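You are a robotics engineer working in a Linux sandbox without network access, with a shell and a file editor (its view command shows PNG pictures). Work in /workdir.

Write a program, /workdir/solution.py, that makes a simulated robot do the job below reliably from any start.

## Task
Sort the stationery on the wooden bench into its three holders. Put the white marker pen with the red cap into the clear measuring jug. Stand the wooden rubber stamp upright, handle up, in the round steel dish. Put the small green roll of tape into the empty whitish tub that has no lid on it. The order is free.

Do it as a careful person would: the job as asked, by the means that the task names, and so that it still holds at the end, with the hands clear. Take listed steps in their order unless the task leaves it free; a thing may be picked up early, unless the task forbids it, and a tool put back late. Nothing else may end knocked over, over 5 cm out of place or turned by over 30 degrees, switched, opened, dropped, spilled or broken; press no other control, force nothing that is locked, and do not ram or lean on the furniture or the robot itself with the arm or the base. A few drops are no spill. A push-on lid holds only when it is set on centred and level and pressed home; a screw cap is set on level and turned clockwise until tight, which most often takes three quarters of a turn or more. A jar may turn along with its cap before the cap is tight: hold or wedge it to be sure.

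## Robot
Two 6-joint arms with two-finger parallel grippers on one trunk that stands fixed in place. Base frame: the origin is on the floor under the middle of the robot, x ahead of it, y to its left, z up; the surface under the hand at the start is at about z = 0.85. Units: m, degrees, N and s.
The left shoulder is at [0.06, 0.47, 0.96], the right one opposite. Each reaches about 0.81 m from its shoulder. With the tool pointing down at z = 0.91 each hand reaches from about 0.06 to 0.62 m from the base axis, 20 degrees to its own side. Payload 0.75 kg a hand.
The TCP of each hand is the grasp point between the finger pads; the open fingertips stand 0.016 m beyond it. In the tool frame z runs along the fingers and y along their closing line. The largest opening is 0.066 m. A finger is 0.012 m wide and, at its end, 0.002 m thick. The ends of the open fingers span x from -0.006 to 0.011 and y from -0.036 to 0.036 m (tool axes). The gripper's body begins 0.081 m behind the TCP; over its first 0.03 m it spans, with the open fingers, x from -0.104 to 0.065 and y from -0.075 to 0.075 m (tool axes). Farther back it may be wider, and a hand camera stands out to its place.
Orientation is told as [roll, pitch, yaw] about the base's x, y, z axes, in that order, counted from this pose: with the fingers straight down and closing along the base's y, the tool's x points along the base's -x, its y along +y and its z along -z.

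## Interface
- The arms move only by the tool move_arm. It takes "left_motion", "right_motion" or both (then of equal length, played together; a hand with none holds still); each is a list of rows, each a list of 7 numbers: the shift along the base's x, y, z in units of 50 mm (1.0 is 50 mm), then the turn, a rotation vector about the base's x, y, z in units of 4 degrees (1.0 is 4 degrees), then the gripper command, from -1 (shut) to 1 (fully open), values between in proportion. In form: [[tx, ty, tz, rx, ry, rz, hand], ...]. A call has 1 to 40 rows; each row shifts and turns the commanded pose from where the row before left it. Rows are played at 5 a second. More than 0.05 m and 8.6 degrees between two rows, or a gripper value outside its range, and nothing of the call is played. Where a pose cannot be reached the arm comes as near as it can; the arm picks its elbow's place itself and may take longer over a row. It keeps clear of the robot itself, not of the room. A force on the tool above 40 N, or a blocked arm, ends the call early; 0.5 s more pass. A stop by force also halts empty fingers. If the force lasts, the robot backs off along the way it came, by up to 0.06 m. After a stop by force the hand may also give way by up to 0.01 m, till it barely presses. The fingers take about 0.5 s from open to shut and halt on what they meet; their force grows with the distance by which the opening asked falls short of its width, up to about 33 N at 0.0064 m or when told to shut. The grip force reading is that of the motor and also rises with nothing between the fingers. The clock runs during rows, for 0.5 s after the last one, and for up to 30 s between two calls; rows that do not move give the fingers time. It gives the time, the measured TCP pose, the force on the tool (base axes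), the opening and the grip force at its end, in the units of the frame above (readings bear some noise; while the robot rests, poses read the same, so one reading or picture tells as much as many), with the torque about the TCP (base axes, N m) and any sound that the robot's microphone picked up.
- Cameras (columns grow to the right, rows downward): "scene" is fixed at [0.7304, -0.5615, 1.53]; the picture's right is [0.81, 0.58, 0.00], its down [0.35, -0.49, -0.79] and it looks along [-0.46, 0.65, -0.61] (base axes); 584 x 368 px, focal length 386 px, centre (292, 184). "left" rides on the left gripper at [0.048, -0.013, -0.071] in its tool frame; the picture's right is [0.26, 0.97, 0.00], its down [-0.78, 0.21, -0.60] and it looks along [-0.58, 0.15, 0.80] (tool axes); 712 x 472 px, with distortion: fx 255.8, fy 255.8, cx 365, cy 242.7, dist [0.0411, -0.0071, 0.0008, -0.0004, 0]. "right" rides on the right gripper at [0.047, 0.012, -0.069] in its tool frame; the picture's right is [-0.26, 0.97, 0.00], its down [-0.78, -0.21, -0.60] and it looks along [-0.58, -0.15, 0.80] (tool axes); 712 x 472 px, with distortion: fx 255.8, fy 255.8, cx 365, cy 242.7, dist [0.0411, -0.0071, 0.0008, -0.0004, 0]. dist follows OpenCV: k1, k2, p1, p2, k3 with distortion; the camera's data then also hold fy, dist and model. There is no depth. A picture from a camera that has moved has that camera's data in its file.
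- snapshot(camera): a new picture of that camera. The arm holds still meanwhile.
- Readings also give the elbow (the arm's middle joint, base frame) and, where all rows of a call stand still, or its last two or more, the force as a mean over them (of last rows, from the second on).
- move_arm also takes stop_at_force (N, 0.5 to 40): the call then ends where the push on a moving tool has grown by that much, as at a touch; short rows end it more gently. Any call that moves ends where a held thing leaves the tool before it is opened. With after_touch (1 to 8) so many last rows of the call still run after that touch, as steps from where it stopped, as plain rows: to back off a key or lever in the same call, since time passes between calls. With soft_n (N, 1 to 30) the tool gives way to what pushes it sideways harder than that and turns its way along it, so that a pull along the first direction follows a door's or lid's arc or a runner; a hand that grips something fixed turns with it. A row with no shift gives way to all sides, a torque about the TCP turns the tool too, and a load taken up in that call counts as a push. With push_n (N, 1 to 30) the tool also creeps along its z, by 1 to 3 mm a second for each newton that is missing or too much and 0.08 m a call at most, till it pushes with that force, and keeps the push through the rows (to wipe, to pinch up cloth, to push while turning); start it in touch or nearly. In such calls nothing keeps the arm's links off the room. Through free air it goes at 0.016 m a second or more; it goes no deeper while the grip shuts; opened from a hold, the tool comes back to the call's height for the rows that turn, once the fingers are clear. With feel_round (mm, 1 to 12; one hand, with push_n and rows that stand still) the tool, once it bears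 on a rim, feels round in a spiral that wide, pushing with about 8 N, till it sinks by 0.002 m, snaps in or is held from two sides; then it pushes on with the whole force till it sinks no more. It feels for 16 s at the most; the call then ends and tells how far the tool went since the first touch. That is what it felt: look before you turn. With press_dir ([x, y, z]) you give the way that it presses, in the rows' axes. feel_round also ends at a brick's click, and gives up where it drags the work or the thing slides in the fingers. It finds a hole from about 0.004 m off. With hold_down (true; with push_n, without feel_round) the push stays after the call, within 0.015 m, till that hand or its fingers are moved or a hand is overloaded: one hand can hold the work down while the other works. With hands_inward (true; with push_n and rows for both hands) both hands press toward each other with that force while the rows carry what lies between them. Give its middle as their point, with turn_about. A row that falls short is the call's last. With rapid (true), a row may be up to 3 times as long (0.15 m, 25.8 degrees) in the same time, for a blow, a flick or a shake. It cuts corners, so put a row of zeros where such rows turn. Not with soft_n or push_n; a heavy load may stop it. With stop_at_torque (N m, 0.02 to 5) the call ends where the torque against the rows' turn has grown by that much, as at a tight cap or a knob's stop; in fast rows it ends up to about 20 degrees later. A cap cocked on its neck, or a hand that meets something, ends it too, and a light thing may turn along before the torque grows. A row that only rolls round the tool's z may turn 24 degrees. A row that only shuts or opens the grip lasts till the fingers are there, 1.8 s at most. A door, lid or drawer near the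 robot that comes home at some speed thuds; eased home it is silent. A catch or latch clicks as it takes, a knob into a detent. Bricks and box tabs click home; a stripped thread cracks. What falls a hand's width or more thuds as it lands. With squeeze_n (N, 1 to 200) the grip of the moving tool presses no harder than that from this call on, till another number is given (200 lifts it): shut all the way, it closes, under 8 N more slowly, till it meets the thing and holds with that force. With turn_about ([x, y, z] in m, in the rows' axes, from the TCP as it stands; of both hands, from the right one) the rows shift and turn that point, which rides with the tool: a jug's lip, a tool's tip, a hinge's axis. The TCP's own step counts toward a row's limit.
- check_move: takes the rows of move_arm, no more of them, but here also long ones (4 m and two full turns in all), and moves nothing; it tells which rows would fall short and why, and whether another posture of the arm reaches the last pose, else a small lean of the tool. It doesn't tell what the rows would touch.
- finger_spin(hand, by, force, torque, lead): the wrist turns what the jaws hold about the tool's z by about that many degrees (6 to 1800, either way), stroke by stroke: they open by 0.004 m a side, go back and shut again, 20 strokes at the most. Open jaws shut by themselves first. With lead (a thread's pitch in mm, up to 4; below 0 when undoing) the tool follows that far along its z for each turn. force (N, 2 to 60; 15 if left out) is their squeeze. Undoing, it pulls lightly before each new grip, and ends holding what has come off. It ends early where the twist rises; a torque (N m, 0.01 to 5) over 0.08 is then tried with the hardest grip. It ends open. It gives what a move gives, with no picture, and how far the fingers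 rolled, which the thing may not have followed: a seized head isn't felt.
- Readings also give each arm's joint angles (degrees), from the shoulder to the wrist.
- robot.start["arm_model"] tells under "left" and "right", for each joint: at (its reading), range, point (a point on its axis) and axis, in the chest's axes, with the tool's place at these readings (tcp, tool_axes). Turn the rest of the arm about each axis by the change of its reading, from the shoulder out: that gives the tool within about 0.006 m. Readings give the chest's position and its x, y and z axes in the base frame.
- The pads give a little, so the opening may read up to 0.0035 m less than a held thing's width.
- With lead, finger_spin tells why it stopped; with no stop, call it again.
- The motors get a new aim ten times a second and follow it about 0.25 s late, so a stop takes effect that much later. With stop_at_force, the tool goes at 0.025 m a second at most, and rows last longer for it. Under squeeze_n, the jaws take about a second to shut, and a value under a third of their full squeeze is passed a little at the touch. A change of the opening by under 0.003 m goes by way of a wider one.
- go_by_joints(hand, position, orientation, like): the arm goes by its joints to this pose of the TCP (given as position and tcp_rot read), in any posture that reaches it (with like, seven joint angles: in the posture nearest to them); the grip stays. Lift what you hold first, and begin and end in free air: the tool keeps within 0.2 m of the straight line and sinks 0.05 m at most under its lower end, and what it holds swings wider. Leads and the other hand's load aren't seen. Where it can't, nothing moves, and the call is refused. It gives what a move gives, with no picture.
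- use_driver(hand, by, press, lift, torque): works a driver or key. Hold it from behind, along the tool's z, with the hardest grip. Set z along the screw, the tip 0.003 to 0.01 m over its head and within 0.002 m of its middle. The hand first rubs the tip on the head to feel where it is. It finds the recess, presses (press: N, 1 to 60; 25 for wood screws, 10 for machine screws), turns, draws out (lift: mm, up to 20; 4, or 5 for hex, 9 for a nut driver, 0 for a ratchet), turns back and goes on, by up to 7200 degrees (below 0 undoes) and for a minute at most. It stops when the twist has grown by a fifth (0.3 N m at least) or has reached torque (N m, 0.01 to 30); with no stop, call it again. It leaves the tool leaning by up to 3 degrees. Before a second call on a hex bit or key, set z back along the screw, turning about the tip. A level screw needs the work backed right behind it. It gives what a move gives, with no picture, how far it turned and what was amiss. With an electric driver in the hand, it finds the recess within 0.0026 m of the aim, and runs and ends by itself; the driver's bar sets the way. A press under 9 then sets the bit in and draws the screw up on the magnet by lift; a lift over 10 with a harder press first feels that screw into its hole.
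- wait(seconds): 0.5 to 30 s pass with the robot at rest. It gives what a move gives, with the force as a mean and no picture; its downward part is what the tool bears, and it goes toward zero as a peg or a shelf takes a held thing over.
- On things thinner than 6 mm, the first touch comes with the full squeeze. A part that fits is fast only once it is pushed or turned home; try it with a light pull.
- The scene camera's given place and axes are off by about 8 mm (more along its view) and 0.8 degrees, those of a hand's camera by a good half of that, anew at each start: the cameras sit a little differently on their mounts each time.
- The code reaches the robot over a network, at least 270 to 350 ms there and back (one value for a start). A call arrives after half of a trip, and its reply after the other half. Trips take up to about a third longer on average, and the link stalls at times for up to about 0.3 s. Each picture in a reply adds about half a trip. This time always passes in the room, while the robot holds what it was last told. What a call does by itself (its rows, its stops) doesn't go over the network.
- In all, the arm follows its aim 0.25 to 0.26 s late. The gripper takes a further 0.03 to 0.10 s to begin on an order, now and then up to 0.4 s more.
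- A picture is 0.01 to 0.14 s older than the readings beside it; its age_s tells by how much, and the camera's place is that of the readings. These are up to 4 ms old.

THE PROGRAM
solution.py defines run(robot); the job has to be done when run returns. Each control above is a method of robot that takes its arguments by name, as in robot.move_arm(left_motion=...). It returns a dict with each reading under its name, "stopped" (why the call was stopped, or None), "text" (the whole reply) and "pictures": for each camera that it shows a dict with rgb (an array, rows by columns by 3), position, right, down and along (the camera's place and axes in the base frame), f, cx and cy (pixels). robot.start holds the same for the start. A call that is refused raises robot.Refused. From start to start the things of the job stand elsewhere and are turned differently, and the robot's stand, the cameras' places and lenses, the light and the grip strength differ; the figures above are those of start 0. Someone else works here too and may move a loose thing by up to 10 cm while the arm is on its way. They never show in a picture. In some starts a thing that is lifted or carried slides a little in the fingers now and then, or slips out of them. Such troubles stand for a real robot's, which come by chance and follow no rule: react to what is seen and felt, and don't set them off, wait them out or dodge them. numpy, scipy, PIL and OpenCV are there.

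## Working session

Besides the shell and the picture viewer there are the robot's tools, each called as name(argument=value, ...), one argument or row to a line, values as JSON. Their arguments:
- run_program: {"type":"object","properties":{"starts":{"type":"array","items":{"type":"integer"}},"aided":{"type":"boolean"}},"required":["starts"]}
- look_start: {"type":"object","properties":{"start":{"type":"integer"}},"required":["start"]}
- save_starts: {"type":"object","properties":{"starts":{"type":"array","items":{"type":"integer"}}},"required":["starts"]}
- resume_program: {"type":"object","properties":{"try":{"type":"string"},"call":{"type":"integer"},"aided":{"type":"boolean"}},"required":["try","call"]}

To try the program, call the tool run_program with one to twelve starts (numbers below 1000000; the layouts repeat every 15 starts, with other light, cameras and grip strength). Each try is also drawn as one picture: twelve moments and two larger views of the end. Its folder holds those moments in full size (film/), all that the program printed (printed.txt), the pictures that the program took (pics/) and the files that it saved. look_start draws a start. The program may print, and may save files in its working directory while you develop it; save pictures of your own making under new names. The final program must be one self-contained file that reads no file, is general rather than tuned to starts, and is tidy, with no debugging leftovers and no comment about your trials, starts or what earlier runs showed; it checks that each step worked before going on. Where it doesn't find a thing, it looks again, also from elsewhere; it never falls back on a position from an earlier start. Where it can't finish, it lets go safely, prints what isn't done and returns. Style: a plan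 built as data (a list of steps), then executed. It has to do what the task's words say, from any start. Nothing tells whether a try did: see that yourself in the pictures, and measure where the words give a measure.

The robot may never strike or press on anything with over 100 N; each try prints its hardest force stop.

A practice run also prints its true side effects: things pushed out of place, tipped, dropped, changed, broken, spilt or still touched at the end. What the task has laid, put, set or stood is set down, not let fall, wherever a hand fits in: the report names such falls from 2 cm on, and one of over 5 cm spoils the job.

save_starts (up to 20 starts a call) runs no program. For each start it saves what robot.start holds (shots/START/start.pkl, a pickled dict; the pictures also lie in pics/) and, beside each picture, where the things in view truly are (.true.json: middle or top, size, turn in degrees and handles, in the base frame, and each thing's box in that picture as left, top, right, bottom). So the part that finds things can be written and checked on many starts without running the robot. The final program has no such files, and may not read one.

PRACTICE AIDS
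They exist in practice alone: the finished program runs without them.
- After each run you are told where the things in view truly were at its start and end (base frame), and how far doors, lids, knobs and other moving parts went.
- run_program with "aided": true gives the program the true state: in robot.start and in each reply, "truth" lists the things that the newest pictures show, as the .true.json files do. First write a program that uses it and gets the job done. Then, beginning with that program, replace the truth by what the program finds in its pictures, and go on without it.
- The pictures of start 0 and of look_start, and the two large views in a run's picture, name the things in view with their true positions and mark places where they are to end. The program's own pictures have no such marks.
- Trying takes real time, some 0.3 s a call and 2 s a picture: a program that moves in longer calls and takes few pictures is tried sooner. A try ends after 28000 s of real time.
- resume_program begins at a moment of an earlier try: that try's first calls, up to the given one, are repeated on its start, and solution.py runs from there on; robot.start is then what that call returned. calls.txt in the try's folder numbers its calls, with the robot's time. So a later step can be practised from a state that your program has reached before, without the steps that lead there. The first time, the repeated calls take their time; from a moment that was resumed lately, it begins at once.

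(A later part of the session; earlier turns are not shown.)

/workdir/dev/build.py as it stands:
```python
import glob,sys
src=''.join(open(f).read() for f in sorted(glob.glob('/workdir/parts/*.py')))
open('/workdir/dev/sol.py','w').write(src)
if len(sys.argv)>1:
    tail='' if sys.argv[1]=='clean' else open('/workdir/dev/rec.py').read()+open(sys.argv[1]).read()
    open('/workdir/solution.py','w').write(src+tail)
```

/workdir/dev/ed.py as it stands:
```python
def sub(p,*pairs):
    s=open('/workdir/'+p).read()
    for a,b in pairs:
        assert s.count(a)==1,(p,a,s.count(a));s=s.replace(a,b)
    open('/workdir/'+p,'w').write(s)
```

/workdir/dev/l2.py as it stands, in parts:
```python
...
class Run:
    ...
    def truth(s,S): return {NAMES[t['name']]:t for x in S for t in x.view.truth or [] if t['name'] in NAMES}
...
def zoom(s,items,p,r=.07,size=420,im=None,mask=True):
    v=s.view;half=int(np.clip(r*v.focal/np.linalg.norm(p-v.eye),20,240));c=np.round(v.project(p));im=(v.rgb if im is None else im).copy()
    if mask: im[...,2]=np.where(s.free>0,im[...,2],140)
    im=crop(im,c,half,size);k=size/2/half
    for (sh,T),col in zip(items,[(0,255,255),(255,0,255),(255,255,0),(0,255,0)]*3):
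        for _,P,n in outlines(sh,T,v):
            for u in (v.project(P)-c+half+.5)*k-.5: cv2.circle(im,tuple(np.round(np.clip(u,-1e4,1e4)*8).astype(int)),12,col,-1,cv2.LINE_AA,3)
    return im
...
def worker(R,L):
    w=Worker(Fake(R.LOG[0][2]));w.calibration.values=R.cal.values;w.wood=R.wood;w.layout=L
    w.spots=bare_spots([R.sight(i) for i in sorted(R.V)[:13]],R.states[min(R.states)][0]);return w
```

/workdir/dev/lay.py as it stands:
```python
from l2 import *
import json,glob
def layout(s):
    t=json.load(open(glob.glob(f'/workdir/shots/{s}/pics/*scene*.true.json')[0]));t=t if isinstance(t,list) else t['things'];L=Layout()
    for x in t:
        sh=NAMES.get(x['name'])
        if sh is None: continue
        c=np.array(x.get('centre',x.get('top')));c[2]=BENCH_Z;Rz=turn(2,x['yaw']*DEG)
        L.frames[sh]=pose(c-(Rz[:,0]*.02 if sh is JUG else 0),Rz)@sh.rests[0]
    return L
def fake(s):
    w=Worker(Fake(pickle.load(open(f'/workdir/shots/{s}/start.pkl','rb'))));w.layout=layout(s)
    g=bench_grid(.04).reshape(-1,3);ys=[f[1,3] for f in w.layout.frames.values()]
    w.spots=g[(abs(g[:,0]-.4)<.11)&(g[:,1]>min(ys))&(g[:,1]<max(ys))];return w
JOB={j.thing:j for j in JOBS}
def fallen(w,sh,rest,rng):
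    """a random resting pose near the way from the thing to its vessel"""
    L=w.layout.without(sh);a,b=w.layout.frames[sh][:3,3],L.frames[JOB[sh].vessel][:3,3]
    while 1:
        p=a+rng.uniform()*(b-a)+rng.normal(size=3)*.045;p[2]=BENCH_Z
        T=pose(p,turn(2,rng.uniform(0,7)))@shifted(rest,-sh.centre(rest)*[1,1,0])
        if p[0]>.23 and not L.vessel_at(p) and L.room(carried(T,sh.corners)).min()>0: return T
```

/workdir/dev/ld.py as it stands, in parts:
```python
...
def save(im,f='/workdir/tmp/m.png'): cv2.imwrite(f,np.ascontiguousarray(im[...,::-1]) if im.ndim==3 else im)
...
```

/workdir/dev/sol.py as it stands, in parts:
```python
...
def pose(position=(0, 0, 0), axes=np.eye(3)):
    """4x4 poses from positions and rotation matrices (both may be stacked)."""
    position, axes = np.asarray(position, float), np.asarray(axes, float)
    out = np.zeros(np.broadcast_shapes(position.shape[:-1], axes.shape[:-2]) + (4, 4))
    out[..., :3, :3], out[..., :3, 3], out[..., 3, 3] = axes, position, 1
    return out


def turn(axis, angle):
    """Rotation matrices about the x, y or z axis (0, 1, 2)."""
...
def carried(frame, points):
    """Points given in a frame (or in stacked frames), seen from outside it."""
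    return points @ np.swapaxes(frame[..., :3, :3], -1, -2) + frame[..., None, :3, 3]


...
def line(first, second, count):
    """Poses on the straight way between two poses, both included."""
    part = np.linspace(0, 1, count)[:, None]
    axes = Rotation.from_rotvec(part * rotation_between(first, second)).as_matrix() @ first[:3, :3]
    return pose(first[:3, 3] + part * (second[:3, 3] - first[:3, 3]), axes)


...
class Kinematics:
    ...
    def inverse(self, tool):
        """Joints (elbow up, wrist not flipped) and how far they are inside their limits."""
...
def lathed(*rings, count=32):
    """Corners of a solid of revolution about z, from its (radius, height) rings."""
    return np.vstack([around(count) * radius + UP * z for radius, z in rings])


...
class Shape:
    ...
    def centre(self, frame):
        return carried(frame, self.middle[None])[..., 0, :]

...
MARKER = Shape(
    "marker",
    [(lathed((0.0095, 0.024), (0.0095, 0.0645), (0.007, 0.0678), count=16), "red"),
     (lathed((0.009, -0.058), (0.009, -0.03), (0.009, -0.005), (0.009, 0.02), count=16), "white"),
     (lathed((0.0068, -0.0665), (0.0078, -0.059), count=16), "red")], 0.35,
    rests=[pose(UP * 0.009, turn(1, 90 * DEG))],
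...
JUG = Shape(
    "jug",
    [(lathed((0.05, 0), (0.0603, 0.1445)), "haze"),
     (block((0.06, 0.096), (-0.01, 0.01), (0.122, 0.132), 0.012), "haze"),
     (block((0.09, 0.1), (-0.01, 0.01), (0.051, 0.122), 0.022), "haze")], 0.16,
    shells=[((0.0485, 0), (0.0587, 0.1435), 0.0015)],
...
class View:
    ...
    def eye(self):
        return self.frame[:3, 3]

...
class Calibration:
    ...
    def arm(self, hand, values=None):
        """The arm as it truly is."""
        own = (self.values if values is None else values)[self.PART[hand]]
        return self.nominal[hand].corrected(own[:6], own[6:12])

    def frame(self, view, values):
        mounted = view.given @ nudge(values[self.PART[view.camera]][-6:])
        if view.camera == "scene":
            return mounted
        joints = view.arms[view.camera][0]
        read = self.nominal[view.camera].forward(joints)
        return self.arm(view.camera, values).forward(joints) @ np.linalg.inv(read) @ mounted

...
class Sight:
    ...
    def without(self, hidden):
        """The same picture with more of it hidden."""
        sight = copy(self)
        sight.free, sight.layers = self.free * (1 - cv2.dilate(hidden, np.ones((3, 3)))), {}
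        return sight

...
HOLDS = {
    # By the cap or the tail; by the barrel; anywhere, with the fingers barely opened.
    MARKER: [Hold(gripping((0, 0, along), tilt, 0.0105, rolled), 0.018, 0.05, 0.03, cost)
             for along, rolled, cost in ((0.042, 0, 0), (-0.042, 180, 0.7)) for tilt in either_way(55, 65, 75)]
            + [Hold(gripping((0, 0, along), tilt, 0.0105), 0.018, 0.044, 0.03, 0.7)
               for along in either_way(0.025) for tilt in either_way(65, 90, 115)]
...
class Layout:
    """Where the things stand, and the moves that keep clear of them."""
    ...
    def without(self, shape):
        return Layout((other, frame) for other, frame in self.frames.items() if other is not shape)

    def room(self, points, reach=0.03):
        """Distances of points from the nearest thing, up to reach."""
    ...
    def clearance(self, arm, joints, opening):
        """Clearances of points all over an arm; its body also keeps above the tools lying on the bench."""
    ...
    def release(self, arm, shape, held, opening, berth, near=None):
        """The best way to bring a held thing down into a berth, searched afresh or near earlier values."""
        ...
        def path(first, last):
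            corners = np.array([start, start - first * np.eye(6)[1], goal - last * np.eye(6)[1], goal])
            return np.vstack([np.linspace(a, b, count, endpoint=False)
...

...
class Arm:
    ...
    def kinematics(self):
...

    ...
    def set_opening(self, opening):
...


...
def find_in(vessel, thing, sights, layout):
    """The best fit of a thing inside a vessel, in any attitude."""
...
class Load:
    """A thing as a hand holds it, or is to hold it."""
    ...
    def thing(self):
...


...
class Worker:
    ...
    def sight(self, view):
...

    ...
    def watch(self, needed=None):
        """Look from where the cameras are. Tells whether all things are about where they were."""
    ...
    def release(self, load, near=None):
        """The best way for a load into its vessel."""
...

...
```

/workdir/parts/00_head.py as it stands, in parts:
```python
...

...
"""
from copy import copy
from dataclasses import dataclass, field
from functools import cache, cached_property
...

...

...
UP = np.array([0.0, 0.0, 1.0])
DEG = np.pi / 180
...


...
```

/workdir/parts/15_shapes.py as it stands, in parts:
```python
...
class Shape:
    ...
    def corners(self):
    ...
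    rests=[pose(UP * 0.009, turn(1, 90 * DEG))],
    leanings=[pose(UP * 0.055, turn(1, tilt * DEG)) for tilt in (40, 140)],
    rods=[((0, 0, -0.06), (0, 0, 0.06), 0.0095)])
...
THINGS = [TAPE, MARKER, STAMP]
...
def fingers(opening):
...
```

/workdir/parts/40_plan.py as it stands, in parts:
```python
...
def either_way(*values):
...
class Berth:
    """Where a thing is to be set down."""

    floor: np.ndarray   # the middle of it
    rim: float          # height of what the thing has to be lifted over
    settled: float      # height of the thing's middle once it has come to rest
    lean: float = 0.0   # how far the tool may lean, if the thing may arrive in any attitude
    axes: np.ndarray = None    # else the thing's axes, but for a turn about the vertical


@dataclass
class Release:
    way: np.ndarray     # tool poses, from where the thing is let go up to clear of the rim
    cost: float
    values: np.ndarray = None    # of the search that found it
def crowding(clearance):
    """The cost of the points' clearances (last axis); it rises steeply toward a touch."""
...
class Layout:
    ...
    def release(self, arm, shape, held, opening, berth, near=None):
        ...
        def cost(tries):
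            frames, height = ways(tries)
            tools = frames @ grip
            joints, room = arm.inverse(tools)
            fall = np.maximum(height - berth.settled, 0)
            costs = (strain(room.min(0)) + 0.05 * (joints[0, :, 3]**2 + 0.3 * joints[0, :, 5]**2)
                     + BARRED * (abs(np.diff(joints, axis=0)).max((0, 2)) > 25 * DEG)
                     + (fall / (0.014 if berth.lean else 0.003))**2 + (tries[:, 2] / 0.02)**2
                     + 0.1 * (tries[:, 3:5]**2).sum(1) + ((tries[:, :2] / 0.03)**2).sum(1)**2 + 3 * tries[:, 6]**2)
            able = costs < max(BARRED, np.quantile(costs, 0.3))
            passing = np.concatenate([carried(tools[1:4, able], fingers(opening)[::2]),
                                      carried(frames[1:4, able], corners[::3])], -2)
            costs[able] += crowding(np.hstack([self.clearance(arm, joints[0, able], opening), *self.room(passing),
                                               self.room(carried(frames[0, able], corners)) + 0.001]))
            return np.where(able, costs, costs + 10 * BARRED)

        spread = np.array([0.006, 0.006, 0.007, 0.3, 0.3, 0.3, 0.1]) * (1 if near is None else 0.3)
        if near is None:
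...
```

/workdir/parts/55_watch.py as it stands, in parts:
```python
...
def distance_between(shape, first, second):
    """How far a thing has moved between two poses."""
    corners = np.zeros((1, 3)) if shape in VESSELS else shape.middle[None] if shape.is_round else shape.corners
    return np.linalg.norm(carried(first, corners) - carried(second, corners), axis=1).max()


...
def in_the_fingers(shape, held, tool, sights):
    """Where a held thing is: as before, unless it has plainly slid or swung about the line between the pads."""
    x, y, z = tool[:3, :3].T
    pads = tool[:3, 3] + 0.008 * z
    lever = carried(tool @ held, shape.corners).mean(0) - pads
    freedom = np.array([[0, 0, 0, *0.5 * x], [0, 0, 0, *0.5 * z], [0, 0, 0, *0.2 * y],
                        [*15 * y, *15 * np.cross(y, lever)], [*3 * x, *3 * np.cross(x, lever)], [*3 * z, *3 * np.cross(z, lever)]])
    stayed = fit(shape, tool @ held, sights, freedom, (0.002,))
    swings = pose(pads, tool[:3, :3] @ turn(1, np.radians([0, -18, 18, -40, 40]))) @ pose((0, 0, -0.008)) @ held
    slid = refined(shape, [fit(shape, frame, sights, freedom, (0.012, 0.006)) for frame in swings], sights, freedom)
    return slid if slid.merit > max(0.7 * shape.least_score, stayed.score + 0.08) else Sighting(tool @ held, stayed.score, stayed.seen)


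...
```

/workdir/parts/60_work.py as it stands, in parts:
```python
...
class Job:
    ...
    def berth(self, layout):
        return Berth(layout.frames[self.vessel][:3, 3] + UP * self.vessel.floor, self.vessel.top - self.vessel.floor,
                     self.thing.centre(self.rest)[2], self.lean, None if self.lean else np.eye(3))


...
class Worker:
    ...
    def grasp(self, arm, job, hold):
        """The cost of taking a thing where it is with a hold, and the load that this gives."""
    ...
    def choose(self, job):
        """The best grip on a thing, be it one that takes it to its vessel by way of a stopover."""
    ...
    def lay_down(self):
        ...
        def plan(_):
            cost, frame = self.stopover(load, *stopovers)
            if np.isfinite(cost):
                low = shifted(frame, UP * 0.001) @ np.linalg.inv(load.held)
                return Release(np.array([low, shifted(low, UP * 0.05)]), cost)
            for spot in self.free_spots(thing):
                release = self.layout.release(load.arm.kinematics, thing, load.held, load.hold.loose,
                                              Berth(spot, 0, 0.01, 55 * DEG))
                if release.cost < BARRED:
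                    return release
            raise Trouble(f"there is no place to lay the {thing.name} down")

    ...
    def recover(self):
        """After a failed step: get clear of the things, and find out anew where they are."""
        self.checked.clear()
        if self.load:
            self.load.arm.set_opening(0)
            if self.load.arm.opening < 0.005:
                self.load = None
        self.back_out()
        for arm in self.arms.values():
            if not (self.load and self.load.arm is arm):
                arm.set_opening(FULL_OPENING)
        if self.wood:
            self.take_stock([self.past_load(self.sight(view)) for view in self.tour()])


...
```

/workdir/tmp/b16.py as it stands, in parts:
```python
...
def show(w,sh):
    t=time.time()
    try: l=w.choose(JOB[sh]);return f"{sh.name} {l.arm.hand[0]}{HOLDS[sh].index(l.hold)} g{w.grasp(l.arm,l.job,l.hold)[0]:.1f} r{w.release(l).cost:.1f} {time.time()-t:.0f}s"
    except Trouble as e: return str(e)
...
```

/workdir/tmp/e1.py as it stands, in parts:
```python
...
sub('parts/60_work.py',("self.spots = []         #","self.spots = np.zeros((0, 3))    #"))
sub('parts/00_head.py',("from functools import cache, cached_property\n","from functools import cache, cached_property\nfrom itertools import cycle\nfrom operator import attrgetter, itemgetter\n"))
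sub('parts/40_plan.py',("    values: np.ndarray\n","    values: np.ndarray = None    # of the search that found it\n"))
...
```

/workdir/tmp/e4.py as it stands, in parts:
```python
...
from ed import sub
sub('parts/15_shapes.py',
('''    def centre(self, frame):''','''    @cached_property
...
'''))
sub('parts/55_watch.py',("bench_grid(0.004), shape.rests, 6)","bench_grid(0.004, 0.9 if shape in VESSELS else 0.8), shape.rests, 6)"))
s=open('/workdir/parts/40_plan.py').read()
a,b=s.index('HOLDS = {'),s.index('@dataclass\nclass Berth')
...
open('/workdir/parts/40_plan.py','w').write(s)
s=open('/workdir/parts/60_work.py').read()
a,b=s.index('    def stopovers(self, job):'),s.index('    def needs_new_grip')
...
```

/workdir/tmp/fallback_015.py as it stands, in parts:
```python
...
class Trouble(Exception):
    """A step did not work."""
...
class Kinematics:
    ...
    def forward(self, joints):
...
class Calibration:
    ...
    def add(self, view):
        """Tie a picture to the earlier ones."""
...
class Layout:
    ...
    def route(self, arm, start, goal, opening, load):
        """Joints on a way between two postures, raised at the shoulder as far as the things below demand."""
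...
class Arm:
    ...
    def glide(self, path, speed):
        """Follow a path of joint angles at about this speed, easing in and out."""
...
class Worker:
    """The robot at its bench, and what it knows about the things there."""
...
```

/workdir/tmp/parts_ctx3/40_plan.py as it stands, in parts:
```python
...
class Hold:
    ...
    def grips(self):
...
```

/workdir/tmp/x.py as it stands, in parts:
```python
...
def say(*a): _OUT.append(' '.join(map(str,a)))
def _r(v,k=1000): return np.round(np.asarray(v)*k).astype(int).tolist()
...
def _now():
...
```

```bash
cd /workdir; sed -n '/choose marker/,$p' runs/016_start18/trace.txt | grep -vE 'track (tub|dish|tape|stamp)|locate (tub|dish)' | cut -c1-150 | head -50; echo; for s in 17 19; do sed -n '/choose marker/,$p' runs/016_start$s/trace.txt | grep -E 'choose|opening 0 |held|TROUBLE|follow|locate marker' | cut -c1-150; echo; done
```

```text
[96 224s] choose marker left hold 4
[98 240s] opening 0.05 0.0502 0.1
[99 246s] watch marker
  track jug 0.29 seen 1.3 shift 2.0 err [-18, -14, 0] tilt 0
  track marker 0.63 seen 3.0 shift 0.7 err [-8, 2, 0] tilt 0
[103 250s] follow left to [236, 305, 869] err [0, -7, 4] [2, -4, -3] F [-2.6, 0.5, 9.1]
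[103 250s] watch marker
  track jug 0.28 seen 1.3 shift 1.4 err [-18, -14, 0] tilt 0
  track marker 0.60 seen 2.3 shift 0.5 err [-8, 2, 0] tilt 0
[107 254s] opening 0 0.0191 33.3
[108 256s] follow left to [236, 305, 918] err [-19, 8, -22] [3, 7, -4] F [1.2, -2.8, -10.3]
[108 256s] watch 
  held marker 0.58 seen 1.8 shift 0.0 rot [0, 0, 0] err [-7, 3, 0] tilt 0
  track jug 0.28 seen 1.3 shift 1.4 err [-18, -14, 0] tilt 0
[112 263s] watch jug
  held marker 0.52 seen 1.3 shift 0.0 rot [0, 0, 0] err [-7, 5, 0] tilt 20
  track jug 0.33 seen 1.4 shift 0.6 err [-1, 1, 0] tilt 0
[115 263s] descend lowest 875 mid [527, 156, 918]
[116 270s] follow left to [512, 185, 952] err [0, 16, -5] [-5, -3, 1] F [3.9, -2.6, 7.2]
[116 270s] watch jug
  held marker 0.05 seen 1.6 shift 0.0 rot [0, 0, 0] err [-2, 6, -54] tilt 36
  track jug 0.29 seen 1.0 shift 9.7 err [-2, 1, -1] tilt 0
[120 274s] opening 0.03 0.03 0.2
[121 278s] follow left to [502, 191, 1081] err [-11, 23, -56] [10, 8, 4] F [19.6, -13.1, 7.7]
[122 279s] opening 0.066 0.066 0.2
[122 279s] look_round [525, 166, 850]
  track jug 0.41 seen 2.8 shift 3.7 err [-2, 1, 0] tilt 0
  find_in jug marker 0.13 seen 3.1 tilt 140 err [0, 9, -10] tilt 105
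[129 293s] sort TROUBLE the marker is not seen to rest properly in the jug
[129 293s] RECOVER
[130 296s] opening 0.066 0.066 0.0
[131 298s] opening 0.066 0.0653 0.0
  locate jug 0.32 seen 7.1 [522, 166, 850] err [-1, 1, 0] tilt 0
  locate marker 0.15 seen 7.4 [597, 363, 859] err [84, 174, -62] tilt 105
[161 383s] look_round [522, 166, 850]
  track jug 0.41 seen 2.7 shift 1.1 err [-2, 1, 0] tilt 0
  find_in jug marker 0.15 seen 3.4 tilt 148 err [1, 7, -16] tilt 105
[168 404s] look_round [430, -153, 850]
  find_in tub marker 0.12 seen 2.0 tilt 139 err [-85, -354, -15] tilt 105
[177 434s] look_round [617, -43, 850]
  find_in dish marker 0.11 seen 4.0 tilt 39 err [135, -261, 1] tilt 105
[184 448s] sort TROUBLE the marker is not found
[184 448s] RECOVER
[185 452s] opening 0.066 0.066 0.1
[186 453s] opening 0.066 0.0653 0.2
  locate jug 0.31 seen 6.7 [522, 166, 850] err [-1, 1, 0] tilt 0
  locate marker 0.06 seen 6.0 [542, 314, 859] err [30, 125, -62] tilt 105
[216 537s] look_round [522, 166, 850]
  track jug 0.41 seen 2.7 shift 0.7 err [-2, 1, 0] tilt 0
  find_in jug marker 0.14 seen 3.1 tilt 133 err [0, 9, -8] tilt 105

[123 277s] choose marker left hold 3
[130 304s] follow left to [238, 129, 868] err [-47, -10, 8] [-1, -3, 2] F [-7.7, -2.0, 14.9]
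[134 308s] opening 0 0.0192 33.0
[135 310s] follow left to [235, 127, 919] err [31, 24, -34] [2, 8, -2] F [0.3, -0.3, -8.2]
[138 310s] watch TROUBLE the marker has slipped out
[138 310s] sort TROUBLE the marker has slipped out
[139 313s] set_opening TROUBLE the left arm stopped: stopped in row 1 (left hand): the held thing left the tool; the commanded pose is now the measure
[139 313s] recover TROUBLE the left arm stopped: stopped in row 1 (left hand): the held thing left the tool; the commanded pose is now the measured on
[140 314s] opening 0 0.0 25.4
  locate marker 0.59 seen 6.5 [282, 149, 859] err [-3, -2, 0] tilt 0
[172 400s] choose marker left hold 3
[178 423s] follow left to [237, 130, 868] err [12, -19, 6] [-3, 1, 4] F [-1.7, -3.2, 5.7]
[182 427s] opening 0 0.0192 33.2
[183 429s] follow left to [238, 128, 918] err [-4, 27, -1] [0, 2, -3] F [-0.2, -2.1, -8.3]
  held marker 0.44 seen 1.8 shift 0.0 rot [0, 0, 0] err [-5, -2, 0] tilt 2
  held marker 0.36 seen 1.3 shift 0.0 rot [0, 0, 0] err [-4, 1, 3] tilt 67
[191 446s] follow left to [504, 170, 958] err [28, -14, 38] [-2, -5, -2] F [-3.6, 3.1, 5.2]
  held marker 0.26 seen 1.7 shift 0.0 rot [0, 0, 0] err [-2, 1, 4] tilt 56
[196 454s] follow left to [497, 174, 1125] err [-20, 4, -49] [3, 8, 1] F [0.8, -2.2, -7.6]

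[108 233s] choose marker left hold 3
[115 264s] follow left to [304, 188, 868] err [-13, 1, 5] [1, 2, 4] F [-7.2, 8.3, 4.2]
[119 268s] opening 0 0.019 28.3
[120 271s] follow TROUBLE the left arm stopped: stopped in row 7 (left hand): the held thing left the tool; the commanded pose is now the measured one
[120 271s] sort TROUBLE the left arm stopped: stopped in row 7 (left hand): the held thing left the tool; the commanded pose is now the measured one
[121 272s] opening 0 0.0 20.4
  locate marker 0.61 seen 7.4 [295, 143, 859] err [2, -4, -1] tilt 72
[153 362s] choose marker left hold 3
[159 388s] follow left to [290, 192, 868] err [-8, 29, 5] [4, 0, 5] F [-13.3, 16.9, 13.3]
[163 392s] opening 0 0.0167 26.6
[164 394s] follow left to [290, 191, 918] err [-26, -3, -60] [3, 6, -4] F [-0.4, 0.0, -10.5]
  held marker 0.45 seen 1.7 shift 0.0 rot [0, 0, 0] err [1, -1, -3] tilt 69
  held marker 0.35 seen 1.1 shift 18.7 rot [1, 10, 1] err [3, -7, 0] tilt 72
  held marker 0.37 seen 1.1 shift 0.0 rot [0, 0, 0] err [4, -7, -1] tilt 72
[176 417s] follow left to [594, 187, 965] err [-8, -15, -1] [-1, -1, -5] F [10.3, -5.4, 10.2]
  held marker 0.25 seen 1.1 shift 0.0 rot [0, 0, 0] err [4, -7, -1] tilt 74
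[181 426s] follow left to [582, 193, 1131] err [14, -4, -4] [-1, 5, -1] F [29.1, -14.2, 16.4]
```

```bash
cd /workdir && export OMP_NUM_THREADS=1 OPENBLAS_NUM_THREADS=1 && cat > tmp/c3.py <<'E'
import sys,time;sys.path.insert(0,'/workdir/dev')
from lay import *
R=Run(sys.argv[1]);rows=[]
for c in map(int,sys.argv[2:]):
    L,load,tool,S=R.watch(c);T=tool@load[2];v=JOB[load[1]].vessel
    tr=R.truth(S);print(c,'believed',load[1].centre(T).round(3),'axis',T[:3,2].round(2),{k.name:(t.get('centre'),t['yaw'],t.get('tilt')) for k,t in tr.items() if k in(load[1],v)},'vessel',L.frames[v][:3,3].round(3))
    rows.append(np.hstack([zoom(s,[(load[1],T),(v,L.frames[v])],load[1].centre(T),.13,400,mask=False) for s in S]))
save(np.vstack(rows))
E
python3 tmp/c3.py 016_start18 112 116; head -7 runs/016_start18/trace.txt
```

```text
112 believed [0.533 0.157 1.065] axis [-0.57  0.81  0.15] {'marker': ([0.54, 0.152, 1.065], 126.0, 20), 'jug': ([0.536, 0.161, 0.922], -15.0, 0)} vessel [0.516 0.168 0.85 ]
116 believed [0.527 0.158 0.918] axis [-0.37  0.75  0.56] {'marker': ([0.529, 0.152, 0.972], 111.0, 36), 'jug': ([0.544, 0.155, 0.923], -28.0, 0)} vessel [0.516 0.169 0.85 ]
  locate tub 0.56 seen 7.3 [430, -153, 850] err [-6, 3, 0] tilt 0
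  locate dish 0.71 seen 7.8 [617, -43, 850] err [-6, 3, 0] tilt None
  locate jug 0.32 seen 6.2 [516, 168, 850] err [-36, -4, 0] tilt 0
  locate tape 0.69 seen 5.6 [247, -230, 850] err [-6, 2, 0] tilt 0
  locate marker 0.70 seen 7.7 [275, 280, 859] err [-7, 2, 0] tilt 0
  locate stamp 0.32 seen 7.1 [353, 80, 850] err [-7, 2, 1] tilt 0
  spots 57
```

View /workdir/tmp/m.png

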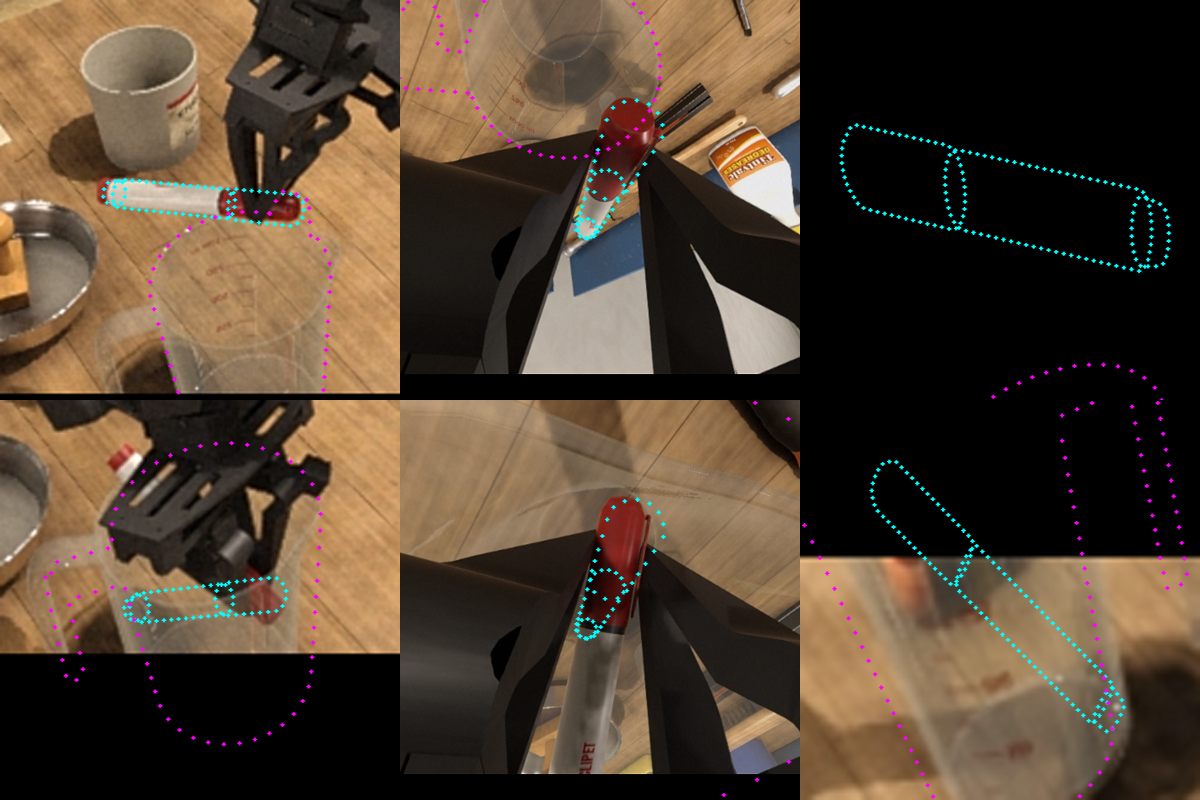

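```bash
cd /workdir && export OMP_NUM_THREADS=1 OPENBLAS_NUM_THREADS=1 && cat > tmp/c4.py <<'E'
import sys,time;sys.path.insert(0,'/workdir/dev')
from lay import *
def dense(w,l,r):
    tools=np.vstack([line(a,b,12) for a,b in zip(r.way,r.way[1:])]);L=w.layout.without(l.thing)
    P=l.thing.corners if l.thing is not MARKER else lathed(*[(.0095,z) for z in np.linspace(-.066,.067,30)],count=12)
    c=L.room(carried(tools@l.held,P)).min();j=l.arm.kinematics.inverse(tools)[0]
    h=L.clearance(l.arm.kinematics,j,l.hold.loose).min()
    F=r.way@l.held
    return f"cost {r.cost:.1f} thing {1000*c:.1f} hand {1000*h:.1f} steep {np.degrees(np.arcsin(abs(F[[0,-1],2,2]))).round()} mid {l.thing.centre(F[0])[2]:.3f} low {carried(F[0],P)[:,2].min():.3f}"
if __name__=='__main__':
    R=Run('016_start18');L,load,tool,S=R.watch(112);w=worker(R,L)
    l=Load(w.arms[load[0]],JOB[MARKER],HOLDS[MARKER][4],load[2]);r=w.release(l);print(dense(w,l,r))
    for i,h in enumerate(HOLDS[MARKER][:18]):
        l=Load(w.arms['left'],JOB[MARKER],h,np.linalg.inv(h.grips[0]));print(i,dense(w,l,w.release(l)))
    n=[n for n in R.NOTES if n[0]=='round'][-1];L=Layout({BY[k]:f for k,f in n[2].items()})
    n=[n for n in R.NOTES if n[0]=='round' and n[1]>120][0]
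    ids=[i for i in sorted(R.V) if i>=n[1]][:4];S=[R.sight(i) for i in ids]
    f=find_in(JUG,MARKER,S,L);print(f.score,f.frame.round(3))
    save(np.hstack([zoom(s,[(MARKER,f.frame)],f.frame[:3,3],.1,330) for s in S]))
E
python3 tmp/c4.py
```

```text
cost 4.4 thing -1.5 hand 5.5 steep [34.  9.] mid 0.921 low 0.877
0 cost 1.8 thing 5.1 hand 8.0 steep [58. 59.] mid 0.924 low 0.862
1 cost 5.6 thing 4.9 hand 7.8 steep [56. 78.] mid 0.935 low 0.875
2 cost 9.2 thing 2.5 hand 5.3 steep [56. 72.] mid 0.942 low 0.881
3 cost 0.5 thing 6.9 hand 9.4 steep [58. 67.] mid 0.915 low 0.853
4 cost 4.8 thing -1.5 hand 5.2 steep [34. 12.] mid 0.922 low 0.877
5 cost 4.8 thing 3.8 hand 6.2 steep [52. 55.] mid 0.932 low 0.873
6 cost 1.8 thing 6.1 hand 8.5 steep [59. 59.] mid 0.924 low 0.862
7 cost 4.8 thing 6.5 hand 8.8 steep [61. 62.] mid 0.936 low 0.873
8 cost 8.9 thing 3.7 hand 5.9 steep [57. 74.] mid 0.942 low 0.881
9 cost 0.5 thing 6.4 hand 9.6 steep [59. 68.] mid 0.915 low 0.853
10 cost 5.0 thing -1.5 hand 7.7 steep [34. 10.] mid 0.927 low 0.883
11 cost 2.2 thing -1.5 hand 7.7 steep [30. 33.] mid 0.917 low 0.875
12 cost 110.8 thing 6.7 hand -1.5 steep [68. 53.] mid 0.920 low 0.855
13 cost 110.6 thing 2.3 hand -1.5 steep [56. 75.] mid 0.918 low 0.858
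14 cost 8.7 thing 3.3 hand 6.7 steep [52. 55.] mid 0.942 low 0.884
15 cost 109.6 thing -1.5 hand -1.5 steep [37. 50.] mid 0.906 low 0.859
16 cost 109.1 thing -1.5 hand -1.5 steep [36. 37.] mid 0.908 low 0.861
17 cost 5.1 thing -1.5 hand 8.3 steep [31. 24.] mid 0.928 low 0.885
0.13017221368497195 [[ 0.257  0.955 -0.144  0.512]
 [ 0.726 -0.29  -0.624  0.198]
 [-0.638  0.056 -0.768  0.912]
 [ 0.     0.     0.     1.   ]]
```

View /workdir/tmp/m.png

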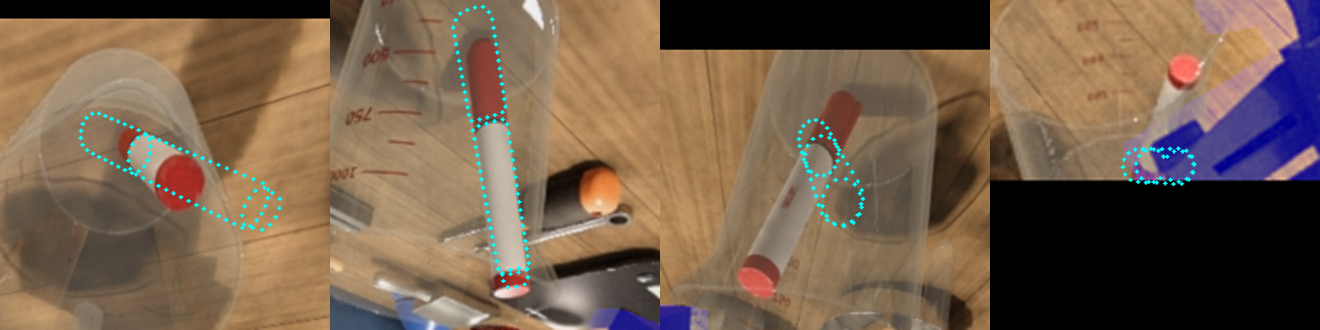

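```bash
cd /workdir && grep -hE '  held' runs/016_*/trace.txt | awk '{print $2, $3, $5, $7}' | awk '{n[$1]++; if($2<0.2) lo[$1]=lo[$1]" "$2"/"$3} END{for(k in n) print k,n[k],"low:",lo[k]}'; grep -E '  held' runs/0{09,14,16}_*/trace.txt | grep -v 'shift 0.0' | sed 's/runs.//; s/.trace.txt: *held//' | cut -c1-130
```

```text
tape 36 low:  0.19/0.5
marker 37 low:  0.05/1.6 0.18/0.6
stamp 43 low: 
009_start12 marker 0.53 seen 1.8 shift 42.7 rot [1, 18, -1] err [-2, 4, 2] tilt 90
009_start14 stamp 0.51 seen 2.0 shift 71.4 rot [-90, -4, -154] err [0, 0, 2] tilt 2
009_start5 tape 0.81 seen 1.4 shift 3.4 rot [2, -1, -1] err [0, 0, 0] tilt 0
009_start5 tape 0.86 seen 0.5 shift 7.6 rot [2, 21, -2] err [3, -3, 8] tilt 25
009_start5 marker 0.37 seen 2.4 shift 54.2 rot [0, 8, 2] err [-2, -4, 2] tilt 36
009_start6 tape 0.87 seen 1.2 shift 6.2 rot [0, 0, 0] err [-1, 3, 1] tilt 0
009_start7 tape 0.74 seen 1.5 shift 4.4 rot [0, -1, -1] err [-3, 1, -1] tilt 0
009_start9 stamp 0.50 seen 2.3 shift 21.6 rot [1, 1, 1] err [0, -1, 0] tilt 0
009_start9 tape 0.83 seen 1.4 shift 4.6 rot [1, 2, -1] err [0, -1, -1] tilt 2
009_start9 marker 0.42 seen 1.2 shift 5.0 rot [0, -1, 1] err [2, -1, -1] tilt 69
014_start2 stamp 0.51 seen 1.6 shift 11.1 rot [3, 6, -1] err [0, 0, 1] tilt 3
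014_start2 tape 0.88 seen 1.4 shift 4.3 rot [0, 3, 0] err [-4, -1, -1] tilt 17
014_start2 marker 0.42 seen 1.1 shift 6.9 rot [1, 0, 3] err [-2, -2, -1] tilt 64
016_start17 stamp 0.27 seen 2.1 shift 13.1 rot [1, 5, -1] err [2, 3, -3] tilt 1
016_start18 stamp 0.53 seen 1.9 shift 68.7 rot [-127, 1, -126] err [-6, 3, 1] tilt 1
016_start19 stamp 0.37 seen 1.3 shift 9.7 rot [-3, 4, 1] err [0, -5, 2] tilt 0
016_start19 stamp 0.43 seen 1.2 shift 70.0 rot [-136, -9, -117] err [1, -4, 2] tilt 2
016_start19 marker 0.35 seen 1.1 shift 18.7 rot [1, 10, 1] err [3, -7, 0] tilt 72
016_start20 tape 0.79 seen 1.6 shift 3.9 rot [2, 0, 0] err [0, -1, -2] tilt 14
016_start21 stamp 0.52 seen 1.3 shift 9.4 rot [-4, -9, 1] err [-7, 1, 1] tilt 1
016_start22 stamp 0.41 seen 2.0 shift 73.5 rot [129, 3, 121] err [1, 8, -3] tilt 1
016_start22 stamp 0.41 seen 1.9 shift 73.6 rot [130, 7, 123] err [0, 4, -1] tilt 3
016_start27 stamp 0.59 seen 1.3 shift 4.3 rot [1, 0, 0] err [1, 4, 0] tilt 0
016_start27 stamp 0.54 seen 1.4 shift 6.5 rot [0, 0, -1] err [2, 3, 1] tilt 0
016_start27 tape 0.84 seen 1.4 shift 4.4 rot [0, -1, 0] err [2, 1, -1] tilt 1
```

```bash
cd /workdir && export OMP_NUM_THREADS=1 OPENBLAS_NUM_THREADS=1 && python3 - <<'E'
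import sys;sys.path.insert(0,'dev')
from ed import sub
sub('parts/40_plan.py',
("""    rim: float          # height of what the thing has to be lifted over
""","""    rim: float          # height of the wall round it
    radii: tuple        # of that wall, at the floor and at the rim
"""),
("""    axes: np.ndarray = None    # else the thing's axes, but for a turn about the vertical
""",'''    axes: np.ndarray = None    # else the thing's axes, but for a turn about the vertical

    def room(self, points):
        """How far points keep inside the wall, as if it went on upward."""
        x, y, z = np.moveaxis(points - self.floor, -1, 0)
        return np.interp(z, (0, self.rim), self.radii) - np.hypot(x, y)
'''),
("""            passing = np.concatenate([carried(tools[1:4, able], fingers(opening)[::2]),
                                      carried(frames[1:4, able], corners[::3])], -2)
            costs[able] += crowding(np.hstack([self.clearance(arm, joints[0, able], opening), *self.room(passing),
                                               self.room(carried(frames[0, able], corners)) + 0.001]))
""","""            costs[able] += crowding(np.hstack([self.clearance(arm, joints[0, able], opening),
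                                               *self.room(carried(tools[1:4, able], fingers(opening)[::2])),
                                               *berth.room(carried(frames[1:, able], corners[::2])),
                                               berth.room(carried(frames[0, able], corners)) + 0.001]))
"""))
sub('parts/60_work.py',
("""        return Berth(layout.frames[self.vessel][:3, 3] + UP * self.vessel.floor, self.vessel.top - self.vessel.floor,
                     self.thing.centre(self.rest)[2], self.lean, None if self.lean else np.eye(3))
""","""        vessel = self.vessel
        (foot, _), (mouth, _), half = vessel.shells[0]
        return Berth(layout.frames[vessel][:3, 3] + UP * vessel.floor, vessel.top - vessel.floor,
                     (foot - half, mouth - half), self.thing.centre(self.rest)[2],
                     self.lean, None if self.lean else np.eye(3))
"""),
("Berth(spot, 0, 0.01, 55 * DEG))","Berth(spot, 0.005, (0.085, 0.085), 0.01, 55 * DEG))"),
("""            self.load.arm.set_opening(0)
            if self.load""","""            with suppress(Trouble):
                self.load.arm.set_opening(0)
            if self.load"""))
sub('parts/00_head.py',("from copy import copy\n","from contextlib import suppress\nfrom copy import copy\n"))
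sub('parts/15_shapes.py',
("leanings=[pose(UP * 0.055, turn(1, tilt * DEG)) for tilt in (40, 140)],",
 "leanings=[pose(UP * height, turn(1, tilt * DEG))\n              for tilt, height in ((40, 0.055), (140, 0.055), (12, 0.066), (168, 0.066))],"))
sub('parts/55_watch.py',
("    return np.linalg.norm(carried(first, corners) - carried(second, corners), axis=1).max()",
 "    return np.linalg.norm(carried(first @ shape.twins, corners) - carried(second, corners), axis=-1).max(1).min()"),
("""    swings = pose(pads, tool[:3, :3] @ turn(1, np.radians([0, -18, 18, -40, 40]))) @ pose((0, 0, -0.008)) @ held
""","""    missed = stayed.seen > 1 and stayed.score < 0.35 * shape.least_score
    angles = [0, *either_way(18, 40), *(either_way(65, 90, 115) if missed else [])]
    swings = pose(pads, tool[:3, :3] @ turn(1, np.radians(angles))) @ pose((0, 0, -0.008)) @ held
"""))
E
python3 dev/build.py; python3 tmp/c4.py; cat > tmp/c5.py <<'E'
import sys,time;sys.path.insert(0,'/workdir/dev');sys.path.insert(0,'/workdir/tmp')
from lay import *
from c4 import dense
for s in map(int,sys.argv[1:]):
    w=fake(s)
    for sh in THINGS:
        l=w.choose(JOB[sh]);print(s,sh.name,l.arm.hand[0],HOLDS[sh].index(l.hold),f"g{w.grasp(l.arm,l.job,l.hold)[0]:.1f}",dense(w,l,w.release(l)),flush=True)
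E
python3 tmp/c5.py 0 1 2 3 4 5 6 7 > tmp/o1 & python3 tmp/c5.py 8 9 10 11 12 13 14 > tmp/o2; wait; cat tmp/o1 tmp/o2 | sort -s -k2,2
```

```text
cost 3.4 thing 7.0 hand 9.7 steep [57. 70.] mid 0.930 low 0.869
0 cost 1.9 thing 5.5 hand 8.2 steep [59. 60.] mid 0.925 low 0.863
1 cost 5.3 thing 6.2 hand 7.9 steep [61. 59.] mid 0.936 low 0.873
2 cost 8.9 thing 3.2 hand 5.7 steep [56. 73.] mid 0.942 low 0.881
3 cost 0.6 thing 7.3 hand 9.3 steep [59. 69.] mid 0.915 low 0.853
4 cost 3.4 thing 6.3 hand 9.0 steep [57. 69.] mid 0.930 low 0.870
5 cost 4.8 thing 3.1 hand 5.5 steep [51. 53.] mid 0.930 low 0.872
6 cost 1.8 thing 6.1 hand 8.2 steep [59. 60.] mid 0.924 low 0.862
7 cost 4.8 thing 5.9 hand 8.1 steep [61. 71.] mid 0.935 low 0.872
8 cost 8.9 thing 4.5 hand 6.0 steep [60. 72.] mid 0.943 low 0.880
9 cost 0.5 thing 6.5 hand 9.6 steep [59. 66.] mid 0.915 low 0.853
10 cost 2.8 thing 5.8 hand 8.9 steep [62. 69.] mid 0.929 low 0.867
11 cost 3.4 thing 2.8 hand 5.8 steep [52. 58.] mid 0.925 low 0.867
12 cost 110.5 thing 5.3 hand -1.5 steep [70. 71.] mid 0.920 low 0.854
13 cost 110.5 thing 1.7 hand -1.0 steep [63. 74.] mid 0.934 low 0.871
14 cost 8.1 thing 4.8 hand 7.3 steep [52. 57.] mid 0.941 low 0.883
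15 cost 116.2 thing 2.1 hand -1.5 steep [66. 71.] mid 0.939 low 0.875
16 cost 113.5 thing 2.9 hand -1.5 steep [50. 63.] mid 0.935 low 0.878
17 cost 8.2 thing 3.1 hand 5.0 steep [53. 70.] mid 0.938 low 0.880
0.3241824620465722 [[-0.699  0.691  0.183  0.504]
 [ 0.661  0.723 -0.203  0.192]
 [-0.273 -0.021 -0.962  0.921]
 [ 0.     0.     0.     1.   ]]
0 marker l 3 g0.5 cost 0.5 thing 7.2 hand 9.2 steep [59. 61.] mid 0.915 low 0.853
1 marker l 1 g0.0 cost 7.5 thing 12.7 hand 8.2 steep [67. 76.] mid 0.942 low 0.877
2 marker l 3 g0.4 cost 0.5 thing 7.3 hand 9.3 steep [59. 68.] mid 0.915 low 0.853
3 marker l 4 g0.0 cost 2.9 thing 5.7 hand 7.8 steep [57. 66.] mid 0.928 low 0.867
4 marker l 3 g0.4 cost 0.5 thing 7.2 hand 9.4 steep [58. 64.] mid 0.914 low 0.853
5 marker l 9 g1.1 cost 0.5 thing 6.7 hand 9.9 steep [58. 69.] mid 0.915 low 0.853
6 marker l 3 g0.5 cost 0.6 thing 7.3 hand 9.3 steep [60. 54.] mid 0.916 low 0.854
7 marker l 5 g0.1 cost 4.0 thing 3.3 hand 5.5 steep [52. 52.] mid 0.926 low 0.868
8 marker l 5 g0.2 cost 4.8 thing 3.3 hand 5.6 steep [54. 62.] mid 0.930 low 0.871
9 marker l 3 g0.4 cost 0.5 thing 7.3 hand 9.5 steep [58. 70.] mid 0.915 low 0.853
10 marker l 3 g0.4 cost 0.5 thing 7.2 hand 9.3 steep [58. 67.] mid 0.914 low 0.853
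11 marker l 9 g1.1 cost 3.7 thing 8.7 hand 7.0 steep [67. 80.] mid 0.929 low 0.865
12 marker l 10 g0.7 cost 2.9 thing 6.3 hand 9.0 steep [60. 59.] mid 0.929 low 0.867
13 marker l 3 g0.4 cost 0.5 thing 7.2 hand 9.2 steep [59. 62.] mid 0.915 low 0.853
14 marker l 3 g0.4 cost 0.5 thing 7.1 hand 9.2 steep [59. 63.] mid 0.915 low 0.853
0 stamp r 4 g0.2 cost 0.0 thing 20.8 hand 23.1 steep [90. 90.] mid 0.902 low 0.864
1 stamp l 3 g0.2 cost 0.0 thing 23.9 hand 17.6 steep [90. 90.] mid 0.902 low 0.864
2 stamp l 5 g0.0 cost 0.0 thing 19.1 hand 13.2 steep [90. 87.] mid 0.902 low 0.864
3 stamp r 4 g0.0 cost 0.0 thing 20.6 hand 23.2 steep [90. 90.] mid 0.902 low 0.864
4 stamp r 4 g0.0 cost 0.0 thing 20.9 hand 23.4 steep [90. 88.] mid 0.902 low 0.865
5 stamp r 4 g0.2 cost 0.0 thing 19.1 hand 23.1 steep [90. 90.] mid 0.902 low 0.864
6 stamp l 6 g0.0 cost 0.0 thing 20.8 hand 30.0 steep [90. 89.] mid 0.902 low 0.864
7 stamp l 4 g0.2 cost 0.0 thing 23.2 hand 23.1 steep [90. 90.] mid 0.902 low 0.864
8 stamp l 5 g0.0 cost 0.0 thing 20.0 hand 30.0 steep [90. 88.] mid 0.902 low 0.864
9 stamp r 5 g0.0 cost 0.0 thing 20.5 hand 30.0 steep [90. 89.] mid 0.902 low 0.864
10 stamp r 5 g0.0 cost 0.0 thing 21.1 hand 30.0 steep [90. 87.] mid 0.902 low 0.865
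11 stamp l 4 g0.0 cost 0.0 thing 23.9 hand 23.1 steep [90. 90.] mid 0.902 low 0.864
12 stamp l 3 g0.2 cost 0.0 thing 17.5 hand 16.4 steep [90. 90.] mid 0.902 low 0.864
13 stamp r 5 g0.0 cost 0.0 thing 23.0 hand 30.0 steep [90. 87.] mid 0.902 low 0.865
14 stamp r 4 g0.0 cost 0.0 thing 19.2 hand 23.2 steep [90. 90.] mid 0.902 low 0.864
0 tape r 6 g0.2 cost 4.9 thing 6.3 hand 4.2 steep [75. 75.] mid 0.882 low 0.865
1 tape r 6 g0.2 cost 4.9 thing 7.6 hand 4.4 steep [74. 74.] mid 0.883 low 0.865
2 tape r 6 g0.2 cost 6.6 thing 9.2 hand 5.1 steep [70. 52.] mid 0.890 low 0.871
3 tape r 6 g0.2 cost 5.2 thing 8.6 hand 4.9 steep [72. 72.] mid 0.885 low 0.866
4 tape r 6 g0.2 cost 5.2 thing 8.6 hand 5.1 steep [72. 69.] mid 0.886 low 0.867
5 tape r 1 g1.2 cost 5.7 thing 12.1 hand 5.5 steep [66. 65.] mid 0.889 low 0.868
6 tape l 6 g0.2 cost 5.0 thing 10.1 hand 5.0 steep [72. 58.] mid 0.885 low 0.866
7 tape r 6 g0.2 cost 5.3 thing 7.8 hand 4.4 steep [74. 79.] mid 0.884 low 0.867
8 tape r 6 g0.2 cost 5.0 thing 6.8 hand 4.3 steep [73. 71.] mid 0.883 low 0.865
9 tape r 6 g0.2 cost 4.9 thing 6.6 hand 4.2 steep [75. 73.] mid 0.882 low 0.864
10 tape r 6 g0.2 cost 4.9 thing 6.5 hand 4.2 steep [75. 71.] mid 0.882 low 0.864
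11 tape r 6 g0.2 cost 4.9 thing 6.5 hand 4.2 steep [75. 74.] mid 0.882 low 0.865
12 tape r 5 g1.2 cost 14.2 thing 1.7 hand 2.6 steep [44. 28.] mid 0.903 low 0.874
13 tape r 6 g0.2 cost 4.9 thing 7.6 hand 4.4 steep [74. 73.] mid 0.883 low 0.865
14 tape r 6 g0.2 cost 5.2 thing 8.6 hand 4.8 steep [72. 72.] mid 0.885 low 0.866
```

```bash
cd /workdir && cat > dev/f2.py <<'E'
_travel=Worker.travel;_dropped=set();_rng=[None]
def _tr(w,arm,goal):
    if _rng[0] is None: _rng[0]=np.random.default_rng(int(abs(w.robot.start['pictures']['scene']['rgb'].astype(int).sum())))
    if w.load and w.load.arm is arm and w.load.thing not in _dropped:
        _dropped.add(w.load.thing);part=min(_rng[0].uniform(.3,1.2),1)
        path=w.layout.route(arm.kinematics,arm.joints,goal,round(arm.opening,3),carried(w.load.held,w.load.thing.corners))
        P=arm.kinematics.forward(path)[:,:3,3];d=np.cumsum(np.linalg.norm(np.diff(P,axis=0,prepend=P[:1]),axis=1))
        arm.glide(path[:np.searchsorted(d,part*d[-1]*.999)+1],.12);say(_now(),'INJECT',w.load.thing.name,f'{part:.2f}',_r(arm.tool[:3,3]))
        arm.set_opening(.055);arm.set_opening(0)
        raise Trouble('injected drop')
    _travel(w,arm,goal)
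Worker.travel=_tr
E
cat dev/x4.py dev/am.py dev/f2.py > tmp/x.py && python3 dev/build.py tmp/x.py
```

```text
(no output)
```

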